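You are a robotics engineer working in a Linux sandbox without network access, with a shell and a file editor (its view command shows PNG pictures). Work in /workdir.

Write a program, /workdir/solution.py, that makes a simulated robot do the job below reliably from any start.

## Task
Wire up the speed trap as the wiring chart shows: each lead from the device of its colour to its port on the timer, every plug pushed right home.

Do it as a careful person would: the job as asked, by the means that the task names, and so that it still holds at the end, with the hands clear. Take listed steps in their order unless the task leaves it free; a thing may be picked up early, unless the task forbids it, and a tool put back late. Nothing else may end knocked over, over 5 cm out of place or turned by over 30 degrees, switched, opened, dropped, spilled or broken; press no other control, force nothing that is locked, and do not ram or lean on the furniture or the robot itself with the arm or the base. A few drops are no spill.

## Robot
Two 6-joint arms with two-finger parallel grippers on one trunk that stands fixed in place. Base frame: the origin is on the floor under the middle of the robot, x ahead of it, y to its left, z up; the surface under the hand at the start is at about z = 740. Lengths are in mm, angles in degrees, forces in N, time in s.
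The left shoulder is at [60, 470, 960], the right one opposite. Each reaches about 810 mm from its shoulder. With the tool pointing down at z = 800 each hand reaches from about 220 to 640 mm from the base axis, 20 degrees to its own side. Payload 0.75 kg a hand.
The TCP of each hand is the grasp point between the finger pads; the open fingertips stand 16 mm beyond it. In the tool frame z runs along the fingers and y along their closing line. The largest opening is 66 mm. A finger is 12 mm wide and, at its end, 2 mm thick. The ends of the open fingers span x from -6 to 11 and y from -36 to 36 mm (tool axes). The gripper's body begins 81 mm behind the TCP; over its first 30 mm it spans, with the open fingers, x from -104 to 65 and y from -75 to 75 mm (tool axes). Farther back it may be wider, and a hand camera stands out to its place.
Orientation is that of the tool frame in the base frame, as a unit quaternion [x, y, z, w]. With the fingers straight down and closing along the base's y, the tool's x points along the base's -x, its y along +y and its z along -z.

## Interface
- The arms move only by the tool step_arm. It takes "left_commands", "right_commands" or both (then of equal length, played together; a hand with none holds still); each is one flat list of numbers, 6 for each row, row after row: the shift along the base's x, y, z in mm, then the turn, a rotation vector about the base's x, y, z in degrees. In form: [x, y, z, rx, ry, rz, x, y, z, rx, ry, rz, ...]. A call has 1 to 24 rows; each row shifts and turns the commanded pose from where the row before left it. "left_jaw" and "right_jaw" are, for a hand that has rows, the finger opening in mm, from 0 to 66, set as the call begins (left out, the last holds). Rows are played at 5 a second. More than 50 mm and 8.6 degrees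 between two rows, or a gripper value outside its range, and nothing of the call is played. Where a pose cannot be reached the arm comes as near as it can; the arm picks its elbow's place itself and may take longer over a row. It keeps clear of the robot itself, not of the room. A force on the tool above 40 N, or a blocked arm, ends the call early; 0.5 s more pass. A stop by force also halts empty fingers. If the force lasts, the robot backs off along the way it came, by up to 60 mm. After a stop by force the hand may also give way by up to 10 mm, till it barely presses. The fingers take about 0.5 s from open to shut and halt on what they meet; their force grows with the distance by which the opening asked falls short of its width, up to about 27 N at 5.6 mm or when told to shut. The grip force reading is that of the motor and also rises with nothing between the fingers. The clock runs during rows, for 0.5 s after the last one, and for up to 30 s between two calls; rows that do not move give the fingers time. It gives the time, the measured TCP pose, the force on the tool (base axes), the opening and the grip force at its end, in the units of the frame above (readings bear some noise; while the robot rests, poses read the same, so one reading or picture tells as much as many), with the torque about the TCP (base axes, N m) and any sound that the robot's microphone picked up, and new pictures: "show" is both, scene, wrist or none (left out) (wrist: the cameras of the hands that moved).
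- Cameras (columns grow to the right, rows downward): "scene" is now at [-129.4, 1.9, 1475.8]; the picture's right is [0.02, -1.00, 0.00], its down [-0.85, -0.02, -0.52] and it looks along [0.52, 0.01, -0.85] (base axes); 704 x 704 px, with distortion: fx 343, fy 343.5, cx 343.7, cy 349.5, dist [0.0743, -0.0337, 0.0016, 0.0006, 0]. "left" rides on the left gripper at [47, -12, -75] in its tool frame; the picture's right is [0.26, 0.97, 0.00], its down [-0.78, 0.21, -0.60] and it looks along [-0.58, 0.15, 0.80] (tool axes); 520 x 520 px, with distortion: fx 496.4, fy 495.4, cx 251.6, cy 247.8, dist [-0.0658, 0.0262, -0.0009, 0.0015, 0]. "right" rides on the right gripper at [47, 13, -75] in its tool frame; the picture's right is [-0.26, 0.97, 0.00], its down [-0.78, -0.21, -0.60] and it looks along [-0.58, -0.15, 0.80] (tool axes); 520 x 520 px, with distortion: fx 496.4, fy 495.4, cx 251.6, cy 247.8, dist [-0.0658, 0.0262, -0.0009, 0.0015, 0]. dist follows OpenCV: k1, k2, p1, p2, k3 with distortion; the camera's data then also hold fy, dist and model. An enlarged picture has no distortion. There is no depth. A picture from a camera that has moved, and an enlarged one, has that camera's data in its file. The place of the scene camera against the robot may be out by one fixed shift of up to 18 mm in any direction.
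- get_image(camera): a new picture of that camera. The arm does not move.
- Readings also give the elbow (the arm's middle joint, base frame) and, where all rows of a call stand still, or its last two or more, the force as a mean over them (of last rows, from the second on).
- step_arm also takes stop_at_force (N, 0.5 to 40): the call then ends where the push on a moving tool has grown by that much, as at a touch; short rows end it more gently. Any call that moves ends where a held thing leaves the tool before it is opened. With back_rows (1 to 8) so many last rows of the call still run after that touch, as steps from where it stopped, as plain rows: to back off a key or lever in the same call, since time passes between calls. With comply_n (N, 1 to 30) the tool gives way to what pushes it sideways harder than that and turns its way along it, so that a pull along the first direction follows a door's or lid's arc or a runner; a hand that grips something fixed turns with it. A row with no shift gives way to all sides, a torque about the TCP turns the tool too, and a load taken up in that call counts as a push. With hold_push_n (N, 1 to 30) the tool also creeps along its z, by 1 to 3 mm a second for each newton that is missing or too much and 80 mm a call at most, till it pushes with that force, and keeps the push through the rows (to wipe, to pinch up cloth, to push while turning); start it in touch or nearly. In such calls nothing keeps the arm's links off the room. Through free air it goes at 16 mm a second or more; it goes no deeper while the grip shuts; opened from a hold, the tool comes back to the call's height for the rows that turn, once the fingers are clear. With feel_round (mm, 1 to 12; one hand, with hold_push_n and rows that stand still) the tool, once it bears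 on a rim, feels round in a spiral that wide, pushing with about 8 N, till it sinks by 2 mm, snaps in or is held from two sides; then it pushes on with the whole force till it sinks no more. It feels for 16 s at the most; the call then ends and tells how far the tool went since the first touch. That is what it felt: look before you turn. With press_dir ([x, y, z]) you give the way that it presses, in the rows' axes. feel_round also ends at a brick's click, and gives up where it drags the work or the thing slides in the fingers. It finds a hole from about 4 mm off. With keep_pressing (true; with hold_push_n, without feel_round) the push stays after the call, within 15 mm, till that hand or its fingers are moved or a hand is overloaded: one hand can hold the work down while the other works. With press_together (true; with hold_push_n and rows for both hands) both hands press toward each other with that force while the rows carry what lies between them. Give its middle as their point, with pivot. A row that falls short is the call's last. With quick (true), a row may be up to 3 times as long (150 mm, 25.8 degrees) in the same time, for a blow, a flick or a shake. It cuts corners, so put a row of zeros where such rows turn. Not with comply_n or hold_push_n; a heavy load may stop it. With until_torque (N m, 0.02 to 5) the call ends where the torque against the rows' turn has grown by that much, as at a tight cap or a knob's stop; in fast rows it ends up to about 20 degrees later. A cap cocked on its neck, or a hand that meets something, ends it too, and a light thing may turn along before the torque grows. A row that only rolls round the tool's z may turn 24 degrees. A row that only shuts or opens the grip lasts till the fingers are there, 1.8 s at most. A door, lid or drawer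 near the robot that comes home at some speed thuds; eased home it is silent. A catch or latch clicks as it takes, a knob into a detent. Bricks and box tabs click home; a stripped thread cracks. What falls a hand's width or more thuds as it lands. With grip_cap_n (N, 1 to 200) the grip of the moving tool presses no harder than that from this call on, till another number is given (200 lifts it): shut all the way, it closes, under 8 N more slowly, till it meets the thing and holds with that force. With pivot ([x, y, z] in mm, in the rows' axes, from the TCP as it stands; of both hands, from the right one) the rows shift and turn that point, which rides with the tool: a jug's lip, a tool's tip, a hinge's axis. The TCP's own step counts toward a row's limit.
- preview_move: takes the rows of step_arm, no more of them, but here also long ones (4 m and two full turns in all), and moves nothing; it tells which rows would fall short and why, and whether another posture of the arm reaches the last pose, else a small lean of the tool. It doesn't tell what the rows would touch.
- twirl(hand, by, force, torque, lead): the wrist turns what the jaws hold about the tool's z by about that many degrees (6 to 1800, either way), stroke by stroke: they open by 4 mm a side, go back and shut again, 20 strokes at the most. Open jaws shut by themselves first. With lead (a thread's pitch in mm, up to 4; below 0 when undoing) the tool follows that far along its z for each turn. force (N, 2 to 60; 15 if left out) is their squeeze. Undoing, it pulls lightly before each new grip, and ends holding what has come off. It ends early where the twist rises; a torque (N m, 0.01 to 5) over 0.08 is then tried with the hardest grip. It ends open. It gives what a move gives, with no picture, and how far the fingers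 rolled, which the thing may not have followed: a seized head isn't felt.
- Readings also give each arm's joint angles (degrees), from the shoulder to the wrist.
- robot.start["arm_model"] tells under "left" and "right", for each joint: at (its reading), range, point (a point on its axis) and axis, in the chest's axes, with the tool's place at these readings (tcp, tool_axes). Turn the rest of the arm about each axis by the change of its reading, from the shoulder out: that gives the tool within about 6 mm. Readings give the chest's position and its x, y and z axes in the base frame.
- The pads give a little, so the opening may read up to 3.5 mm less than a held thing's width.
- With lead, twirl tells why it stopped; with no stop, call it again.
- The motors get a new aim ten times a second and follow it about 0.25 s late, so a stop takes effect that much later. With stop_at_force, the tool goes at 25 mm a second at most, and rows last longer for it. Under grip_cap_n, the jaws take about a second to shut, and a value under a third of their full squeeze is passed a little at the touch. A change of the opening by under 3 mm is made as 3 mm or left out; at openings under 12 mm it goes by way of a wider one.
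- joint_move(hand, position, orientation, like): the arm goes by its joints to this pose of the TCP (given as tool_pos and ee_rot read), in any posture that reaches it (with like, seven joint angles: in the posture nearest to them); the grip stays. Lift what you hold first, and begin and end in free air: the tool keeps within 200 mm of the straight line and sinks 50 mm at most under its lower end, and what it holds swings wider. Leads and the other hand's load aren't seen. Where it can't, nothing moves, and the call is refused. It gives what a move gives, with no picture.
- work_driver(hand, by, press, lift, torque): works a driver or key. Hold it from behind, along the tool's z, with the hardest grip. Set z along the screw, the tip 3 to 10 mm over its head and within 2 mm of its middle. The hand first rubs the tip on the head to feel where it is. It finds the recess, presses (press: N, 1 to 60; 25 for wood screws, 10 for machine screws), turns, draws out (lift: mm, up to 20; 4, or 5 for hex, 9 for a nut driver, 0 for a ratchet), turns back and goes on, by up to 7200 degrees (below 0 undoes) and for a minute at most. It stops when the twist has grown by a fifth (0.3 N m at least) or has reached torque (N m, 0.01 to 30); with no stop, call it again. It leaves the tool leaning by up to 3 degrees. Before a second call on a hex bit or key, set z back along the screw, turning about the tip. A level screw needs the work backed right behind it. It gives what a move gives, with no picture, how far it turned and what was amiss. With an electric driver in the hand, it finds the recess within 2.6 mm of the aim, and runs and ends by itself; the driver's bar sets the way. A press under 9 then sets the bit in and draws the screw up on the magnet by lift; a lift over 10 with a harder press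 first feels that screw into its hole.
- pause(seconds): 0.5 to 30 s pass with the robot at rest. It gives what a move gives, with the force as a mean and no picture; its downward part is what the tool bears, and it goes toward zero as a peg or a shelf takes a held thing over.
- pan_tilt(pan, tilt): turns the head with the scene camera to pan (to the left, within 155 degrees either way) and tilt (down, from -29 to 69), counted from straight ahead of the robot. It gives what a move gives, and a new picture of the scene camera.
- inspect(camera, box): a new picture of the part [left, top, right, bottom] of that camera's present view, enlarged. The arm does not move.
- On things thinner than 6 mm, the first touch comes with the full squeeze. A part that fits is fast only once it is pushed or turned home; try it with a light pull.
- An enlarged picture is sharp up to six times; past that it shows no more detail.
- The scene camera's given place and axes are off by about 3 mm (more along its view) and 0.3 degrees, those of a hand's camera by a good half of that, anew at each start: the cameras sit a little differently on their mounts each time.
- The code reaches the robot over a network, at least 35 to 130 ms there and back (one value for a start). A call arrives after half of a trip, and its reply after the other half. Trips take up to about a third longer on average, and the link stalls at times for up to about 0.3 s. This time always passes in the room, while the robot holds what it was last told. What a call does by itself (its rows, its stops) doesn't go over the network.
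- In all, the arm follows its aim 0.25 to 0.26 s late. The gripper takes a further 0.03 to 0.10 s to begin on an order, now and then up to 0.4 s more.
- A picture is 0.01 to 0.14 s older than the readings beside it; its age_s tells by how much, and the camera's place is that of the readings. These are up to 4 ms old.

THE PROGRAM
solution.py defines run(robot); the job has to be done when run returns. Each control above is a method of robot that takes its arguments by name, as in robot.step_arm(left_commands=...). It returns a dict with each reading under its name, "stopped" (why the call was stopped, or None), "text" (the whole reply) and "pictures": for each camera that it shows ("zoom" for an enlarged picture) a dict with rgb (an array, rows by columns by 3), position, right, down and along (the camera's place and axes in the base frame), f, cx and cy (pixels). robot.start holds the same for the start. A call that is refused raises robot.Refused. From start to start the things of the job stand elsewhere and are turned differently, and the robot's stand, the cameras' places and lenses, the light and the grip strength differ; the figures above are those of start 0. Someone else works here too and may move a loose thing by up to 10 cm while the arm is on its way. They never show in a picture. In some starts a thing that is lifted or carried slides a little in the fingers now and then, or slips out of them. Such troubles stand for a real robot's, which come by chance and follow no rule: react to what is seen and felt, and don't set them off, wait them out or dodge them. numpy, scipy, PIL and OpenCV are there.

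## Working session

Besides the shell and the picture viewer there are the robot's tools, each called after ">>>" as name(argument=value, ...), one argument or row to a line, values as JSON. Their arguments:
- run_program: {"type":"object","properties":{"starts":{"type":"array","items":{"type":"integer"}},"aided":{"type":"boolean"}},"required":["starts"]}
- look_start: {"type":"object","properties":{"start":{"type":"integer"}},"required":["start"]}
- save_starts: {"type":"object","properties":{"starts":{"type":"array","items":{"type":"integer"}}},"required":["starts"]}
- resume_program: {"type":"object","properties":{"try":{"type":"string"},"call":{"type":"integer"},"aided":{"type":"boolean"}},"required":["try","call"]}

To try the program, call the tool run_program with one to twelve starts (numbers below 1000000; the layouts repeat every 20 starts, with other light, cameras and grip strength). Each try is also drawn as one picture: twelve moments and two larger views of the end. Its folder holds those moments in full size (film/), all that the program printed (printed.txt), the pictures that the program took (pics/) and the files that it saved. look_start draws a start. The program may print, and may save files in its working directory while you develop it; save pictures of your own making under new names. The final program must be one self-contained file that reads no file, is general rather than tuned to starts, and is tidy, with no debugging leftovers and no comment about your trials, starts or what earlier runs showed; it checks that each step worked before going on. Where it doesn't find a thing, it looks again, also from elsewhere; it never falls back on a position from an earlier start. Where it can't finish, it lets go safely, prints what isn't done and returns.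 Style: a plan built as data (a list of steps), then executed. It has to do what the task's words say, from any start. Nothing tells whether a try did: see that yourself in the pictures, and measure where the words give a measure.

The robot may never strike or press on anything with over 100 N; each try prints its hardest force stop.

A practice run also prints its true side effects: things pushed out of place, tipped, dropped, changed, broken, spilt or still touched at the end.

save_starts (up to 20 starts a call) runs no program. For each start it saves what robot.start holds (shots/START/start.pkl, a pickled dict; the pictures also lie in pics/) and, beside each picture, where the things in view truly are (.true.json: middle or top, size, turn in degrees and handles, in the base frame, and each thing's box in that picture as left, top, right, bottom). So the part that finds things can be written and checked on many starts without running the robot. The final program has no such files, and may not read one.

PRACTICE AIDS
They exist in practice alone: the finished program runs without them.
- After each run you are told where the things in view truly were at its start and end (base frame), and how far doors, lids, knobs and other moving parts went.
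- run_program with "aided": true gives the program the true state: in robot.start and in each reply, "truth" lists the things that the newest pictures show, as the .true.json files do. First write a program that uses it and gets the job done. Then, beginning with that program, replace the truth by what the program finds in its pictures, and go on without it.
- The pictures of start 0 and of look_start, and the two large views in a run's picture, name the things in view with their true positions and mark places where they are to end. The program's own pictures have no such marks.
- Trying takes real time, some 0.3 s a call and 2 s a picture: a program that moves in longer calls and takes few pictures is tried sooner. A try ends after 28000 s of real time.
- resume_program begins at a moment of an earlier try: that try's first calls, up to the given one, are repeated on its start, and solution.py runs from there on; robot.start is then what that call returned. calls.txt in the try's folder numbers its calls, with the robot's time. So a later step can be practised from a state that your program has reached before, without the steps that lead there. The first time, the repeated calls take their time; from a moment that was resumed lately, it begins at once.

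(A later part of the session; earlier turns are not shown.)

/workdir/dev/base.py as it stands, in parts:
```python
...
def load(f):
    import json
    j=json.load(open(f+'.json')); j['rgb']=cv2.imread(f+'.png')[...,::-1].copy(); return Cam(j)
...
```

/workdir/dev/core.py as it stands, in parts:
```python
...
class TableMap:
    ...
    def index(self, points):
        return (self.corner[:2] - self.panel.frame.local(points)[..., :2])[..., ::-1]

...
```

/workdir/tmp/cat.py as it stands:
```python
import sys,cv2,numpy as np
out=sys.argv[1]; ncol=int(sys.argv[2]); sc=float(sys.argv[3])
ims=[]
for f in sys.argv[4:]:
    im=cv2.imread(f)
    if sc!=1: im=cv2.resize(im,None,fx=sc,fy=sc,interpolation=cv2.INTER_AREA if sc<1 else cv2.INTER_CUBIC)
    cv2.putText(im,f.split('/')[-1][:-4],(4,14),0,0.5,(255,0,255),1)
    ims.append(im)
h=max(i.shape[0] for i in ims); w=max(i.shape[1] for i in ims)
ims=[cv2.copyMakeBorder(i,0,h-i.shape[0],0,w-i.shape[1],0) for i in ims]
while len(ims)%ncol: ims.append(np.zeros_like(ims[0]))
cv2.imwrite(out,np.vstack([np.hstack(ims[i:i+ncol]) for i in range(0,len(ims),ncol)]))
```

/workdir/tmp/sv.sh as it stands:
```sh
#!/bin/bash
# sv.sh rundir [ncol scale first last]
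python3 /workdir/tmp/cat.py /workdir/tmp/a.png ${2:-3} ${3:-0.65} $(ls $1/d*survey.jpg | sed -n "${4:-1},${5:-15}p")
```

View /workdir/tmp/b.png

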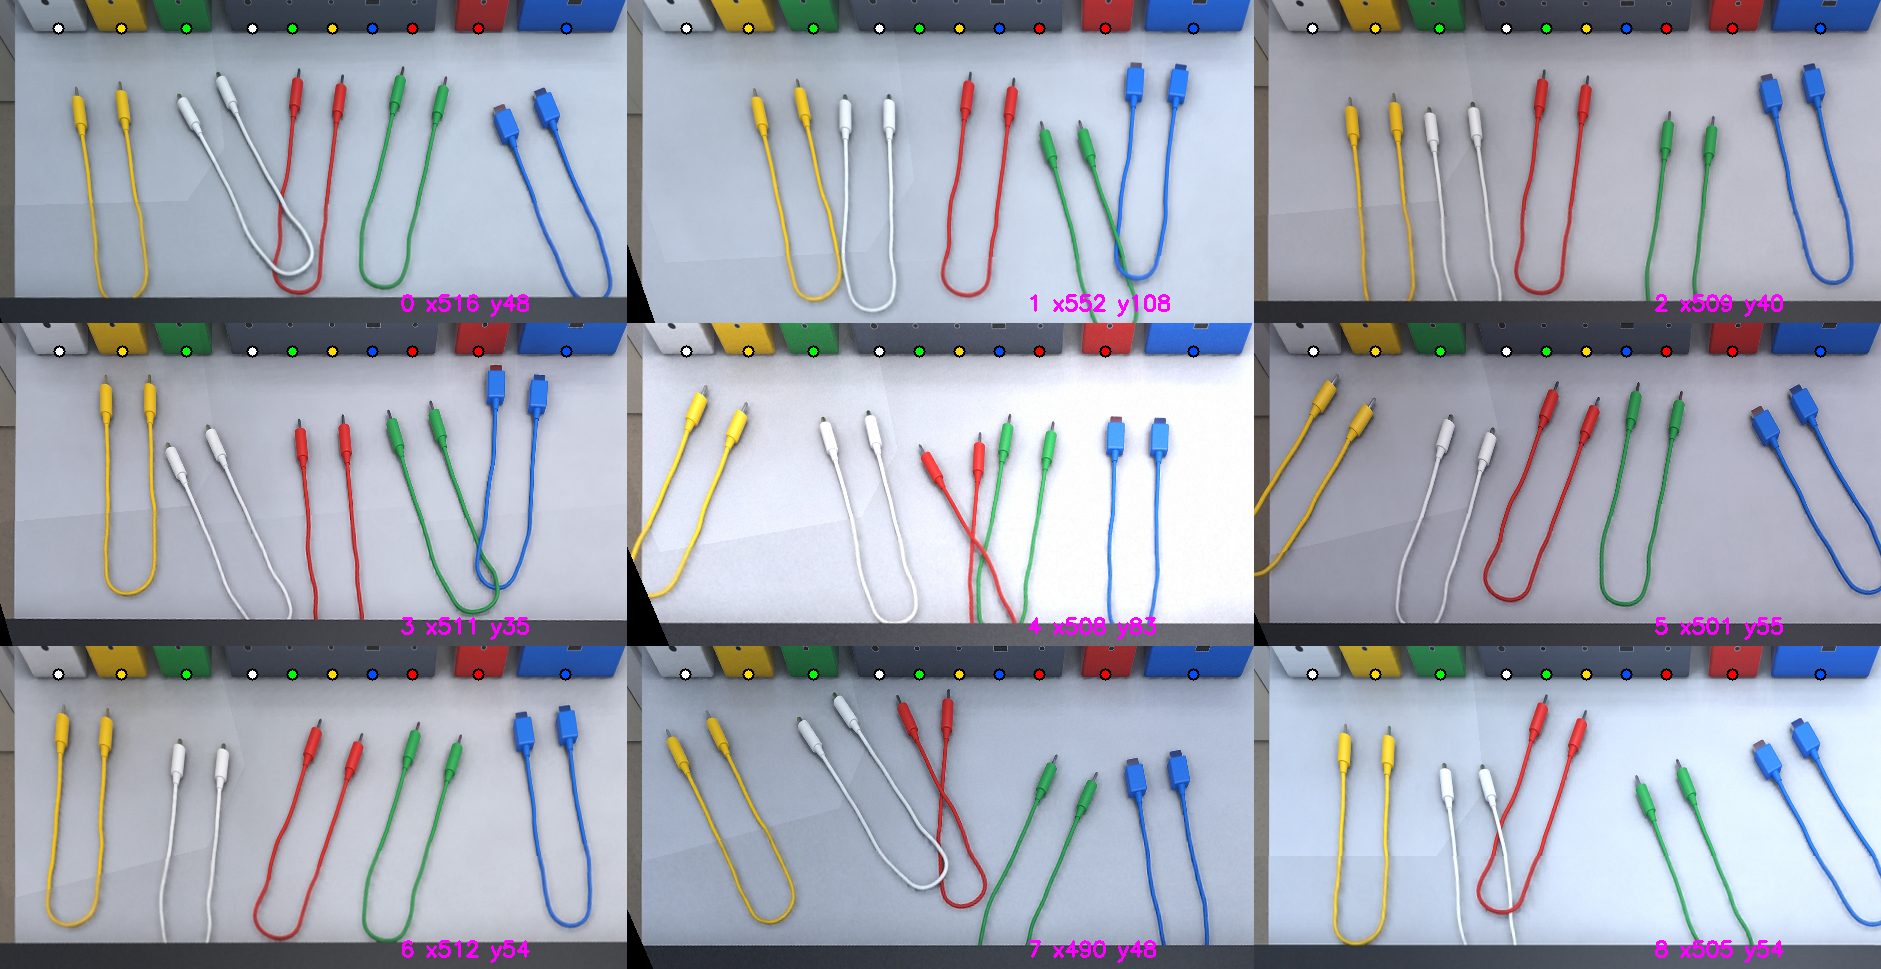

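View /workdir/tmp/a.png

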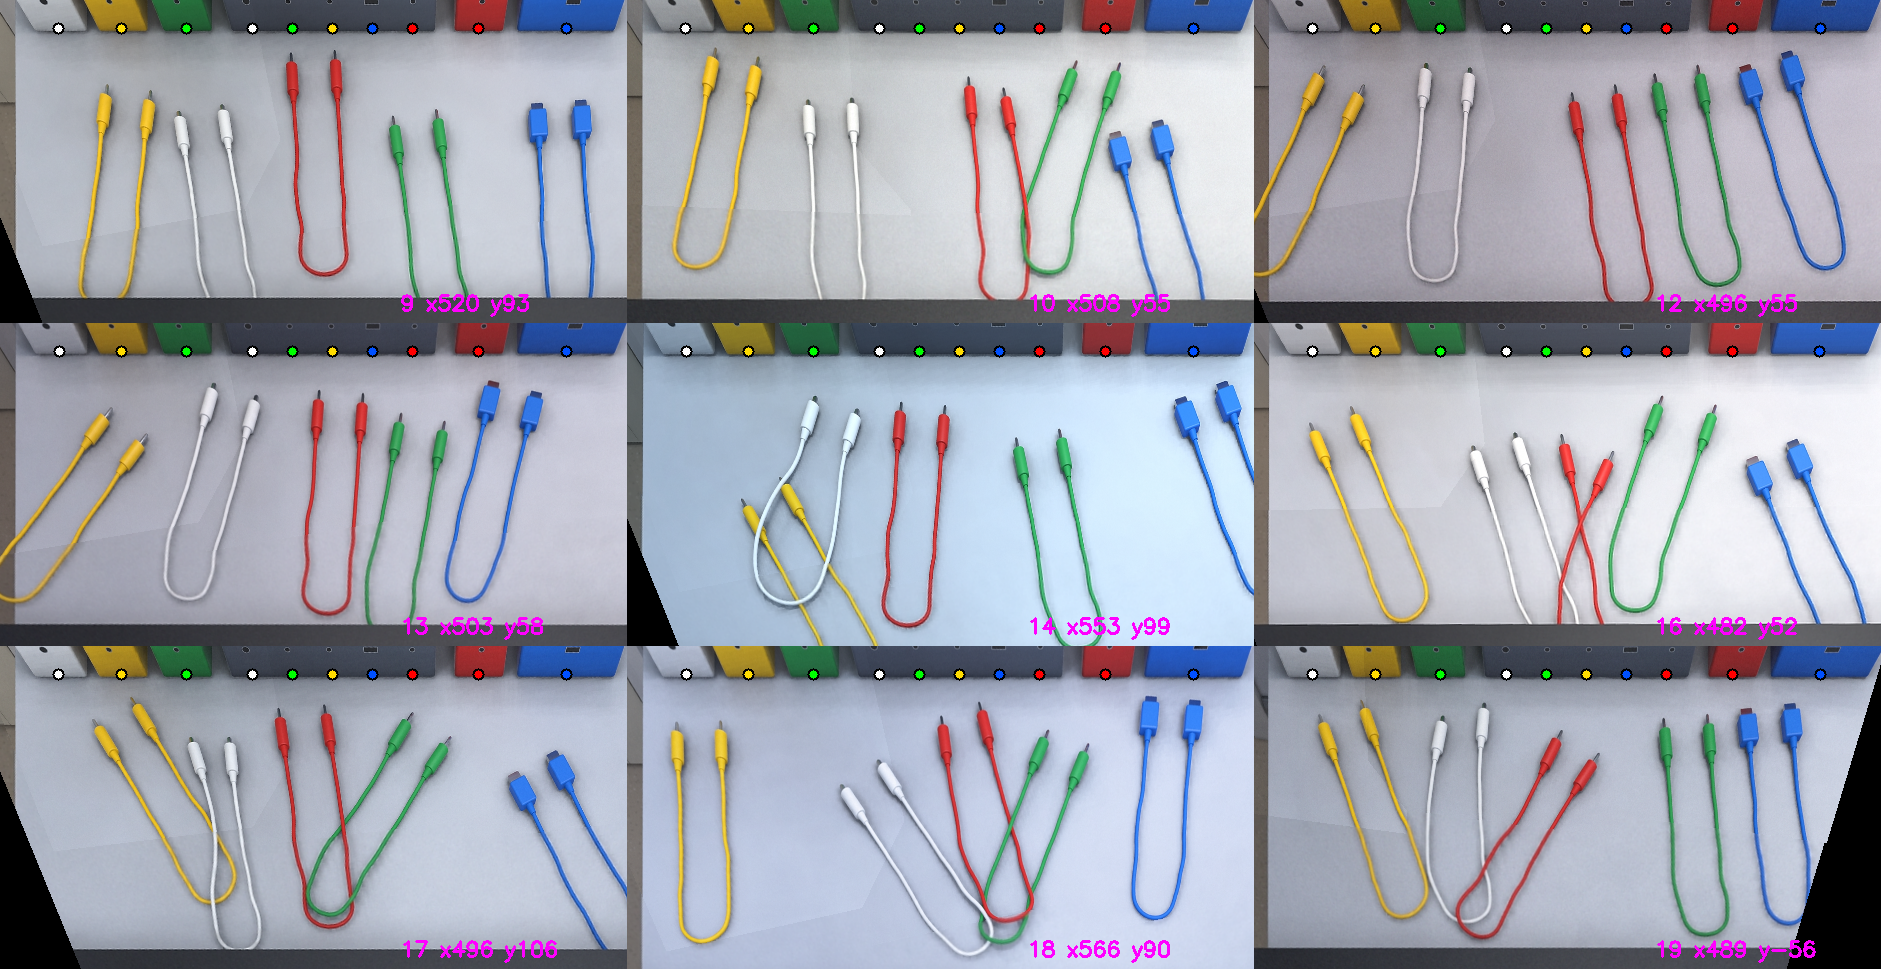

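```bash
cd /workdir; bash tmp/sv.sh runs/024_start1 3 0.66 1 15; grep MOVE runs/024_start1/printed.txt | cut -c1-110; cp tmp/a.png tmp/b.png; bash tmp/sv.sh runs/024_start10 3 0.66 1 12; grep MOVE runs/024_start10/printed.txt | cut -c1-110 | head -14
```

```text
  17.6 MOVE plug blue DISPLAY right tilt 18 roll 0 cost 0.1 [ -49.4  -230.92] yaw -8
 111.3 MOVE plug yellow RESET left tilt 18 roll 0 cost 0.2 [-78.88 212.54] yaw 13
 166.5 MOVE plug white POWER left tilt 12 roll 0 cost 0.2 [-81.89 119.74] yaw 1
 235.7 MOVE plug white timer DC IN left tilt 18 roll 0 cost 0.0 [-82.12  65.45] yaw -45
 290.7 MOVE relay green timer START right tilt 18 roll 0.0 cost 2.0 [-112.5  -130.79] yaw 34
 318.5 MOVE relay green timer START right tilt 18 roll 0.0 cost 2.0 [-116.34  -85.62] yaw 33
 348.2 MOVE plug green timer START left tilt 25 roll 0 cost 0.3 [-110.76 -146.79] yaw -8
 405.9 MOVE plug red timer FINISH left tilt 25 roll -10 cost 3.7 [-62.8  -10.25] yaw -11
 463.6 MOVE plug yellow timer RESET left tilt 18 roll 0 cost 1.5 [-48.72 151.26] yaw -6
 519.5 MOVE relay red FINISH left tilt 26 roll 0.0 cost 9.4 [-44.93 -70.12] yaw 8
 533.6 MOVE relay red FINISH left tilt 26 roll 0.0 cost 9.6 [-44.92 -70.11] yaw 8
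 547.6 MOVE relay red FINISH left tilt 26 roll 0.0 cost 9.5 [-44.93 -70.1 ] yaw 8
 562.0 MOVE relay red FINISH left tilt 26 roll 0.0 cost 9.6 [-44.92 -70.12] yaw 8
 583.6 MOVE relay red FINISH left tilt 26 roll 0.0 cost 9.2 [-35.17 -64.77] yaw 13
  17.4 MOVE plug white timer DC IN left tilt 18 roll 0 cost 0.0 [-84.86 112.43] yaw 3
  96.1 MOVE plug blue DISPLAY right tilt 18 roll 0 cost 0.0 [-107.77 -208.68] yaw 15
 154.2 MOVE relay green timer START right tilt 18 roll 0.0 cost 2.0 [ -51.46 -163.34] yaw -18
 187.1 MOVE plug red FINISH right tilt 18 roll 0 cost 1.2 [-77.7  -48.15] yaw 12
 271.3 MOVE plug blue timer OUT right tilt 25 roll 0 cost 1.5 [-119.44 -162.11] yaw 20
 353.9 MOVE plug red timer FINISH right tilt 18 roll 0 cost 2.0 [-67.01  -7.18] yaw 10
 456.7 MOVE plug white POWER left tilt 12 roll 0 cost 2.1 [-78.52 170.71] yaw 18
 515.9 MOVE plug green START left tilt 18 roll 0 cost 0.0 [-101.05   33.25] yaw 71
 574.4 MOVE plug yellow timer RESET left tilt 18 roll 0 cost 0.4 [-45.69 213.45] yaw -11
```

View /workdir/tmp/b.png

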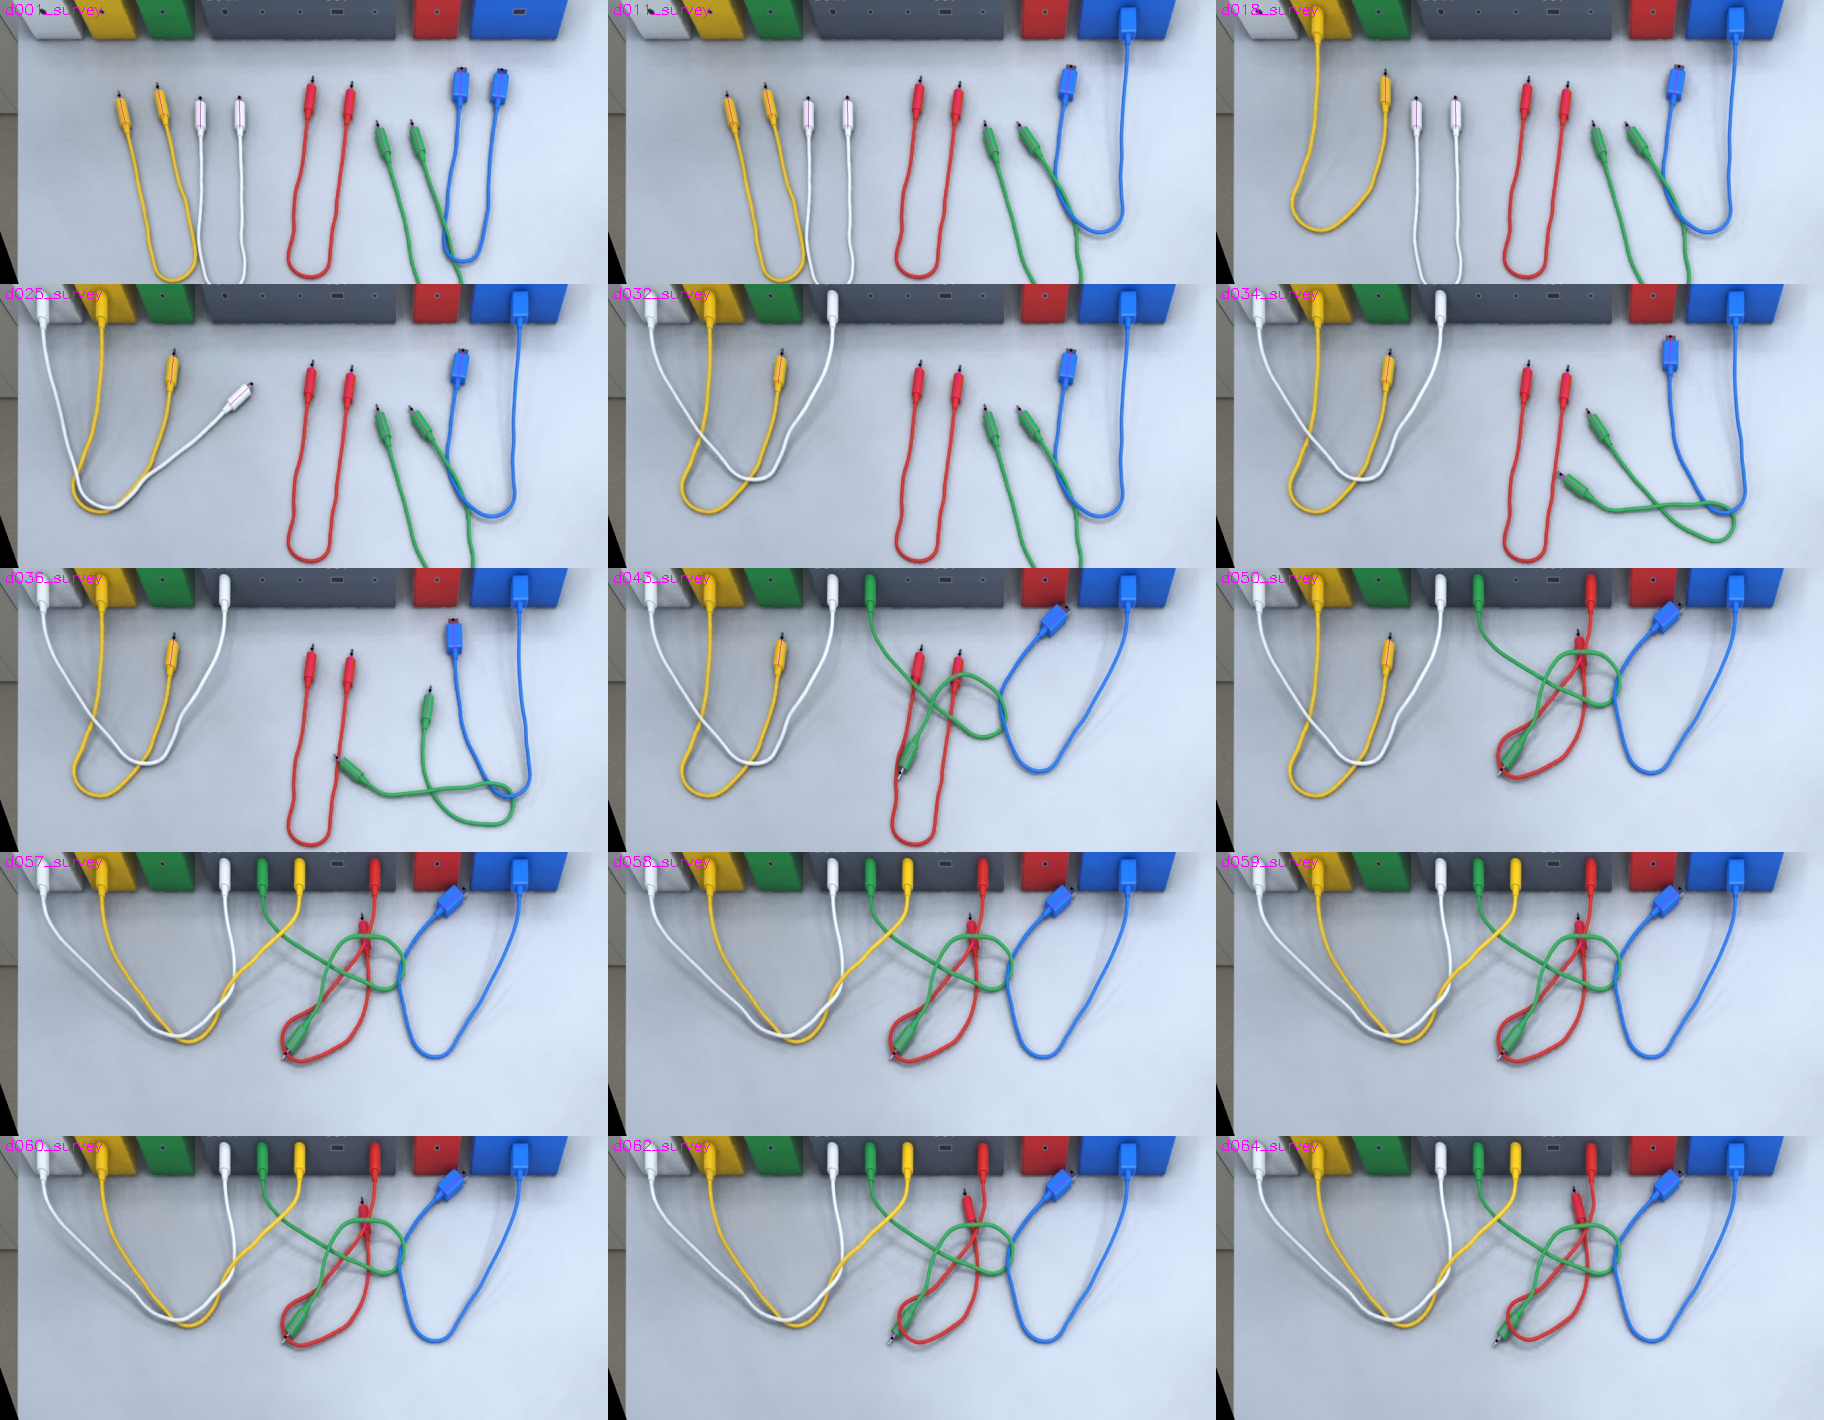

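View /workdir/tmp/a.png

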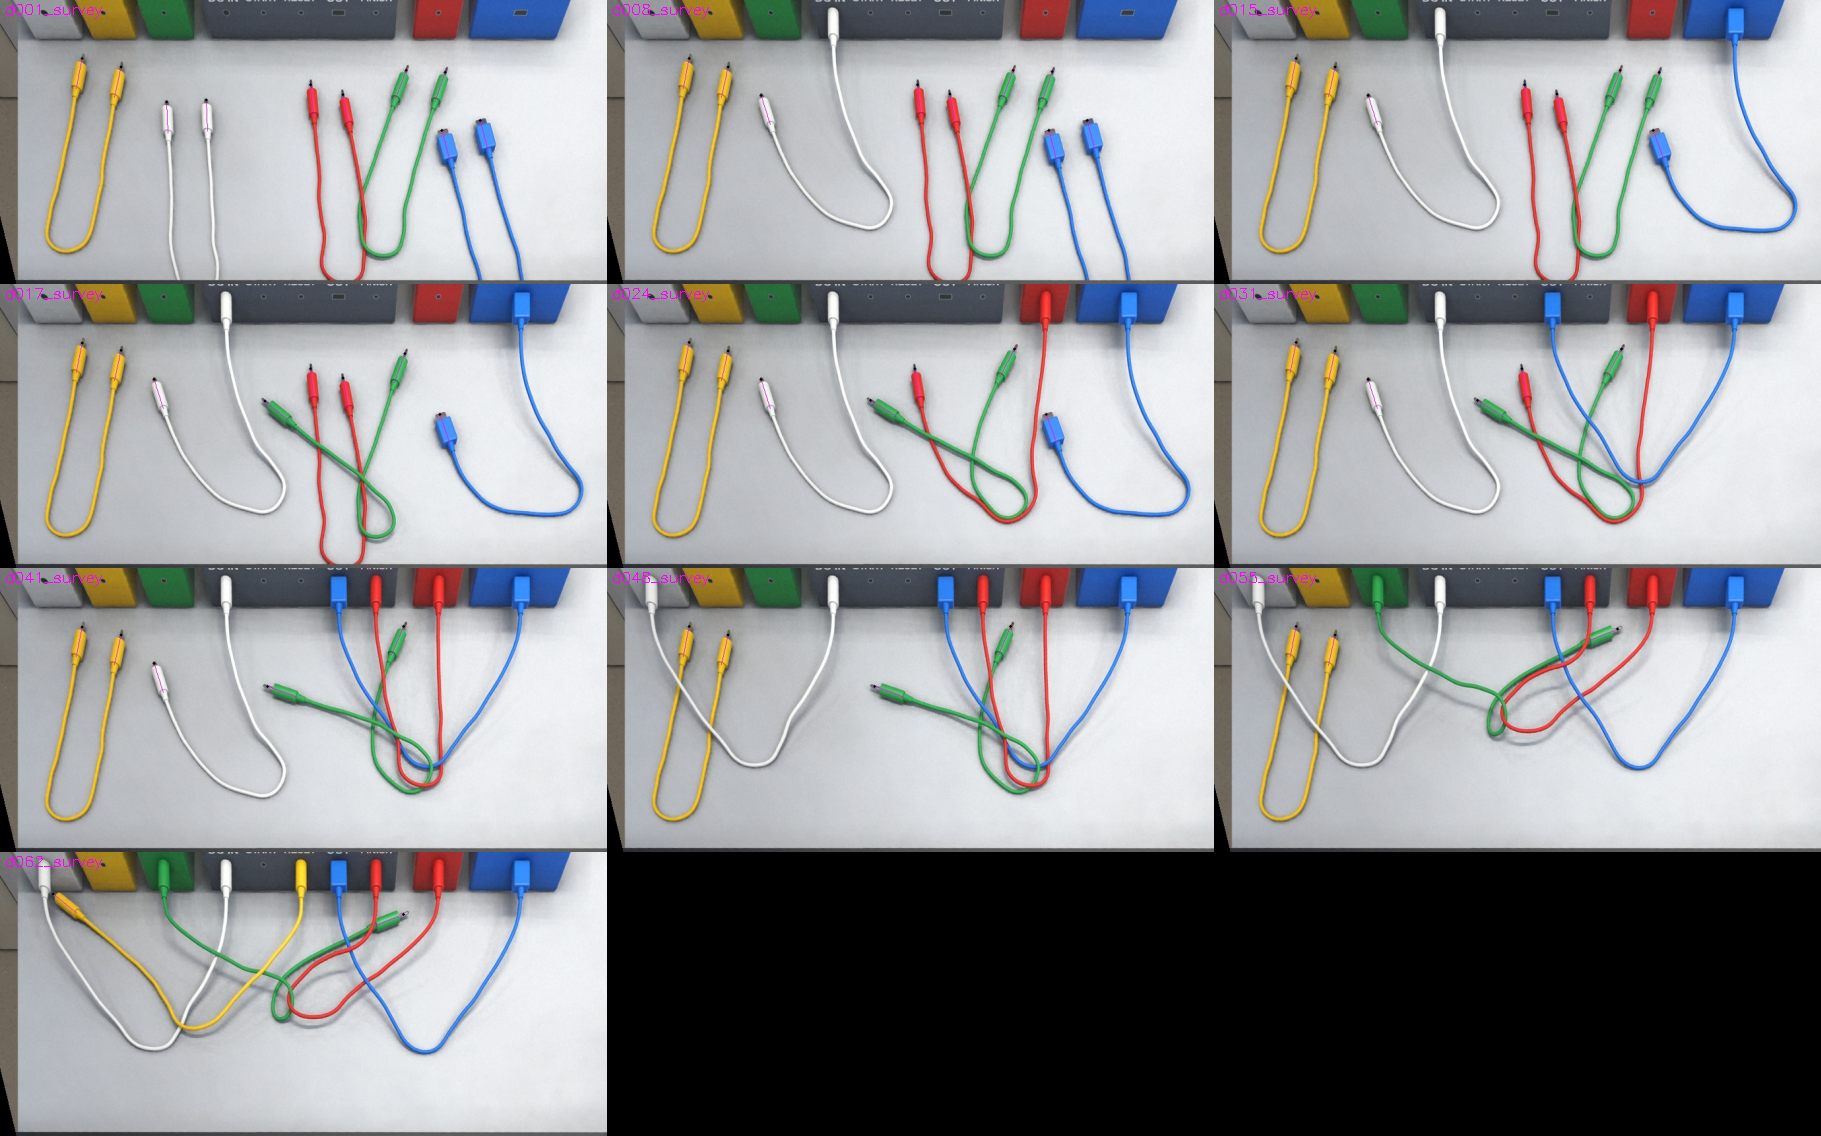

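```bash
cd /workdir; cat > tmp/push.py <<'E'
import sys,re
for d in sys.argv[1:]:
    cur=None; out=[]
    for l in open(d+'/printed.txt'):
        w=l.split()
        if len(w)<2: continue
        if w[1]=='MOVE':
            if cur and ' p' in cur: out.append(cur)
            cur='%6s %-6s %-13s %s'%(w[0],w[3],' '.join(w[4:w.index('tilt')-1]),w[w.index('tilt')-1][0])+' t'+w[w.index('tilt')+1]
        elif cur is None: continue
        elif w[1]=='push':
            m=re.search(r'push (\d+) \[\s*(\S+)',l); cur+=' p%s:%.1f'%(m[1],float(m[2]))
        elif w[1]=='measure':
            m=re.search(r'tip \[\s*(\S+)\s+(\S+)\s+(\S+?)\s*\]',l); 
            cur+=' M' if float(m[1])<-5 else ' M(%.1f %.1f %.1f)'%tuple(map(float,m.groups()))
        elif w[1]=='approach' and '-7' in l: cur+='a'
        elif w[1]=='gap': cur+=' G'+w[3][:4]
        elif w[1]=='!!': cur+=' !!'
        elif w[1]=='PUSH': cur+=' AGAIN'
    out.append(cur); print(d); print('\n'.join(o[:250] for o in out if o))
E
python3 tmp/push.py runs/024_start{0,1,4,10}; python3 - <<'E'
import pickle,numpy as np
s=pickle.load(open('/workdir/shots/0/start.pkl','rb')); print(s['arm_model']['left']['range'], s.keys())
E
```

```text
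runs/024_start0
  17.9 blue   DISPLAY       r t18 M Ma p3:1.8 p6:2.8 p8:3.7 M(3.7 0.6 0.1) p11:4.9 p14:5.7 p17:9.4 p19:10.0 M(9.6 0.3 0.4) G-1.5
  77.5 white  timer DC IN   l t18 M Maaa p3:2.1 p6:3.2 p8:3.7 M(3.6 -0.3 1.0) p11:5.6 p14:6.8 p17:10.8 p19:11.2 M(10.8 -0.1 1.1) G-1.2
 183.4 red    FINISH        r t18 M Ma p3:3.4 p6:5.0 p8:7.7 M(8.3 0.1 -0.2) p11:9.8 p14:10.5 p17:14.9 p19:15.4 M(14.9 0.3 -0.3) G-0.8
 241.7 yellow timer RESET   l t18 M Ma p3:3.6 p6:5.2 p8:9.1 M(9.3 0.9 -0.7) p11:10.2 p14:14.8 p17:15.0 p19:15.3 M(14.9 0.8 -0.7) G-0.2
 301.3 yellow RESET         l t12 M Ma p3:3.7 p6:4.9 p8:7.7 M(7.6 -0.8 1.8) M Ma p3:3.4 p6:4.2 p8:5.2 M(6.1 -1.0 1.8) M Maa p3:2.8 p6:4.2 p8:6.3 M(6.5 -0.5 1.2) p11:9.3 p14:14.4 p17:14.8 p19:15.0 M(14.0 0.1 0.5) G-0.7
 408.6 white  POWER         l t12 M Ma p3:2.1 p6:3.0 p8:4.4 M(4.0 -0.5 1.1) p11:5.1 p14:9.4 p17:10.1 p19:10.5 M(10.1 -0.3 1.4) G-0.3
 464.6 green  START         l t18 M Ma p3:3.5 p6:4.7 p8:7.1 M(6.9 -0.2 0.6) p11:8.7 p14:10.1 p17:14.1 p19:14.6 M(14.3 0.5 -0.3) G-1.6
 525.0 blue   timer OUT     r t25 M Ma p3:1.4 p6:3.0 p8:3.2 M(3.8 0.1 -0.7) p11:5.4 p14:5.8 p17:6.3 p19:10.0 M(10.0 -0.3 -0.4) G-1.0
 639.9 green  timer START   l t25 M Maaa p3:0.6 p6:5.2 p8:7.9 M(8.3 -0.4 1.3) p11:11.3 p14:15.3 p17:15.9 p19:17.1 M(15.8 0.1 1.4) G-1.8
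 787.3 red    timer FINISH  l t18
runs/024_start1
  17.6 blue   DISPLAY       r t18 M Maaa p3:1.7 p6:2.6 p8:3.3 M(1.0 0.9 1.7) M Ma p3:2.1 p6:2.4 p8:2.8 M(2.3 0.7 1.0) p11:3.5 p14:4.8 p17:8.8 p19:9.3 M(9.3 1.8 2.2) G-0.8
 111.3 yellow RESET         l t18 M Ma p3:3.6 p6:4.9 p8:7.6 M(7.4 -0.2 0.6) p11:9.2 p14:10.3 p17:14.5 p19:14.8 M(14.6 -0.3 0.7) G-1.0
 166.5 white  POWER         l t12 M Maaaa p3:2.6 p6:3.2 p8:4.5 M(5.0 -0.3 1.4) p11:10.2 p14:10.9 p17:11.3 p19:12.4 M(11.1 -0.2 1.5) G-1.7
 235.7 white  timer DC IN   l t18 M Ma p3:1.6 p6:2.4 p8:4.0 M(4.0 -0.0 0.1) p11:4.6 p14:5.0 p17:9.8 p19:10.2 M(9.6 0.1 0.1) G-0.7
 348.2 green  timer START   l t25 M Ma p3:3.1 p6:4.7 p8:8.3 M(8.5 0.2 0.1) p11:10.0 p14:13.8 p17:14.7 p19:14.9 M(15.1 0.1 0.2) G-0.8
 405.9 red    timer FINISH  l t25 M Ma p3:2.4 p6:3.5 p8:5.0 M(5.3 0.4 -0.3) p11:8.8 p14:9.6 p17:14.4 p19:14.8 M(14.7 0.3 -0.4) G-0.5
 463.6 yellow timer RESET   l t18 M Ma p3:3.2 p6:5.2 p8:7.5 M(8.0 0.8 -0.4) p11:10.1 p14:10.8 p17:14.9 p19:15.1 M(14.9 0.5 -0.5) G-0.8
 583.6 red    FINISH        l t26
runs/024_start4
  16.5 blue   DISPLAY       r t18 M Maa p3:1.4 p6:2.9 p8:3.4 M(3.6 0.5 -0.2) p11:4.9 p14:5.8 p17:9.2 p19:9.5 M(9.3 0.4 0.2) G-1.0
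  72.5 white  timer DC IN   l t18 M Maaa p3:0.6 p6:0.5 p8:0.6 M(1.3 0.4 -2.0) M Maa p3:1.2 p6:3.1 p8:3.9 M(3.7 -0.1 0.8) p11:4.8 p14:5.8 p17:10.1 p19:10.4 M(9.5 -0.1 0.7) G-0.9
 170.8 green  timer START   l t18 M Maaa p3:3.1 p6:4.6 p8:7.5 M(7.2 -0.0 1.0) p11:8.6 p14:10.1 p17:14.1 p19:14.3 M(16.1 -0.3 1.4) G-2.3
 244.8 red    timer FINISH  l t18 M Maaa p3:2.6 p6:3.6 p8:7.6 M(7.7 -0.1 0.2) p11:8.7 p14:10.0 p17:11.0 p19:12.4 !! p21:12.2 !! p24:11.8 !! p27:11.8 G1.86 AGAIN p6:11.4 p12:11.9 p17:12.6 !! p22:11.8 !! p27:12.1 G1.59 AGAIN p6:11.4 p12:11.3 p17:12.2 !
 703.2 blue   timer OUT     l t32 M Ma p3:1.1 p6:2.9 p8:3.4 M(4.1 0.5 -1.0) p11:5.4 p14:10.3 p17:10.8 p19:11.0 M(11.3 1.2 -1.2) G-1.0
 760.5 red    FINISH        r t32 M Maaa p3:0.8 p6:0.8 p8:0.8 M(1.5 1.9 -2.2) M Maa p3:3.1 p6:3.4 p8:3.8 M(3.7 -0.0 0.3) p11:7.9 p14:10.0 p17:12.7 p19:14.9 M(15.2 0.8 0.4) G-1.4
 866.6 yellow timer RESET   l t12 M Maaa p3:3.4 p6:4.8 p8:7.9 M(7.8 0.5 0.6) p11:9.9 p14:14.3 p17:14.7 p19:14.7 M(14.4 0.2 0.5) G-0.3
 937.6 yellow RESET         l t12 M Maaa p3:3.4 p6:4.1 p8:7.4 M(8.0 -1.1 3.1) M Maaa p3:2.8 p6:3.4 p8:5.2 M(5.1 -0.5 2.0) M Ma p3:4.5 p6:8.0 p8:8.9 M(8.9 -0.2 0.4) p11:9.8 p14:10.6 p17:14.4 p19:15.0 M(14.6 -0.2 0.2) G-0.6
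1060.1 white  POWER         l t12 M Maa p3:1.7 p6:2.9 p8:3.3 M(3.3 -0.3 0.3) p11:4.6 p14:5.7 p17:10.1 p19:10.8 M(11.2 -0.7 0.5) G-1.6
1171.3 green  START         l t18
runs/024_start10
  17.4 white  timer DC IN   l t18 M Maaaa p3:2.6 p6:3.5 p8:5.1 M(6.6 0.1 1.1) p11:11.8 p14:12.4 p17:12.5 p19:12.6 M(14.2 0.1 1.6) G-2.4
  96.1 blue   DISPLAY       r t18 M Maa p3:0.9 p6:2.8 p8:3.2 M(2.8 1.0 0.4) p11:4.3 p14:5.2 p17:8.9 p19:9.6 M(8.8 1.2 0.9) G-0.7
 187.1 red    FINISH        r t18 M Maaa p3:2.9 p6:3.7 p8:4.8 M(5.0 0.4 1.5) p11:8.4 p14:14.2 p17:15.0 p19:15.1 M(14.3 1.9 2.6) G-1.2
 271.3 blue   timer OUT     r t25 M Maaaa p3:1.1 p6:2.7 p8:3.4 M(4.5 0.5 0.1) p11:5.6 p14:7.0 p17:10.4 !! p19:10.1 M(9.0 -0.1 0.8) G-1.5
 353.9 red    timer FINISH  r t18 M Maaa p3:1.5 p6:1.7 p8:1.8 M(1.8 0.8 -0.3) M Ma p3:3.4 p6:4.6 p8:7.6 M(7.4 0.3 0.7) p11:8.9 p14:10.4 p17:14.3 p19:14.5 M(14.2 1.2 1.2) G-0.8
 456.7 white  POWER         l t12 M Maa p3:2.6 p6:3.2 p8:4.2 M(4.0 0.0 1.3) p11:5.2 p14:6.1 p17:9.9 p19:10.6 M(10.2 -0.1 1.8) G-0.7
 515.9 green  START         l t18 M Ma p3:3.0 p6:4.3 p8:5.2 M(5.5 0.4 -0.1) p11:9.3 p14:14.0 p17:15.2 p19:15.4 M(15.3 0.4 -0.2) G-1.1
 574.4 yellow timer RESET   l t18 M Ma p3:3.7 p6:7.6 p8:9.2 M(9.6 0.4 -0.6) p11:11.1 p14:15.2 p17:15.4 p19:15.7 M(15.6 0.9 -1.0) G-0.7
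[[-175.0, 175.0], [-104.0, 70.0], [0.0, 0.0], [2.0, 178.0], [-175.0, 175.0], [-105.0, 126.0], [-175.0, 175.0]] dict_keys(['stopped', 'text', 't', 'left_tool_pos', 'left_ee_rot', 'left_ft_force', 'left_torque', 'left_gripper_width', 'left_grip_force', 'left_joint angles', 'left_elbow', 'right_tool_pos', 'right_ee_rot', 'right_ft_force', 'right_torque', 'right_gripper_width', 'right_grip_force', 'right_joint angles', 'right_elbow', 'chest position', 'chest axes', 'head pan, tilt', 'pictures', 'arm_model'])
```

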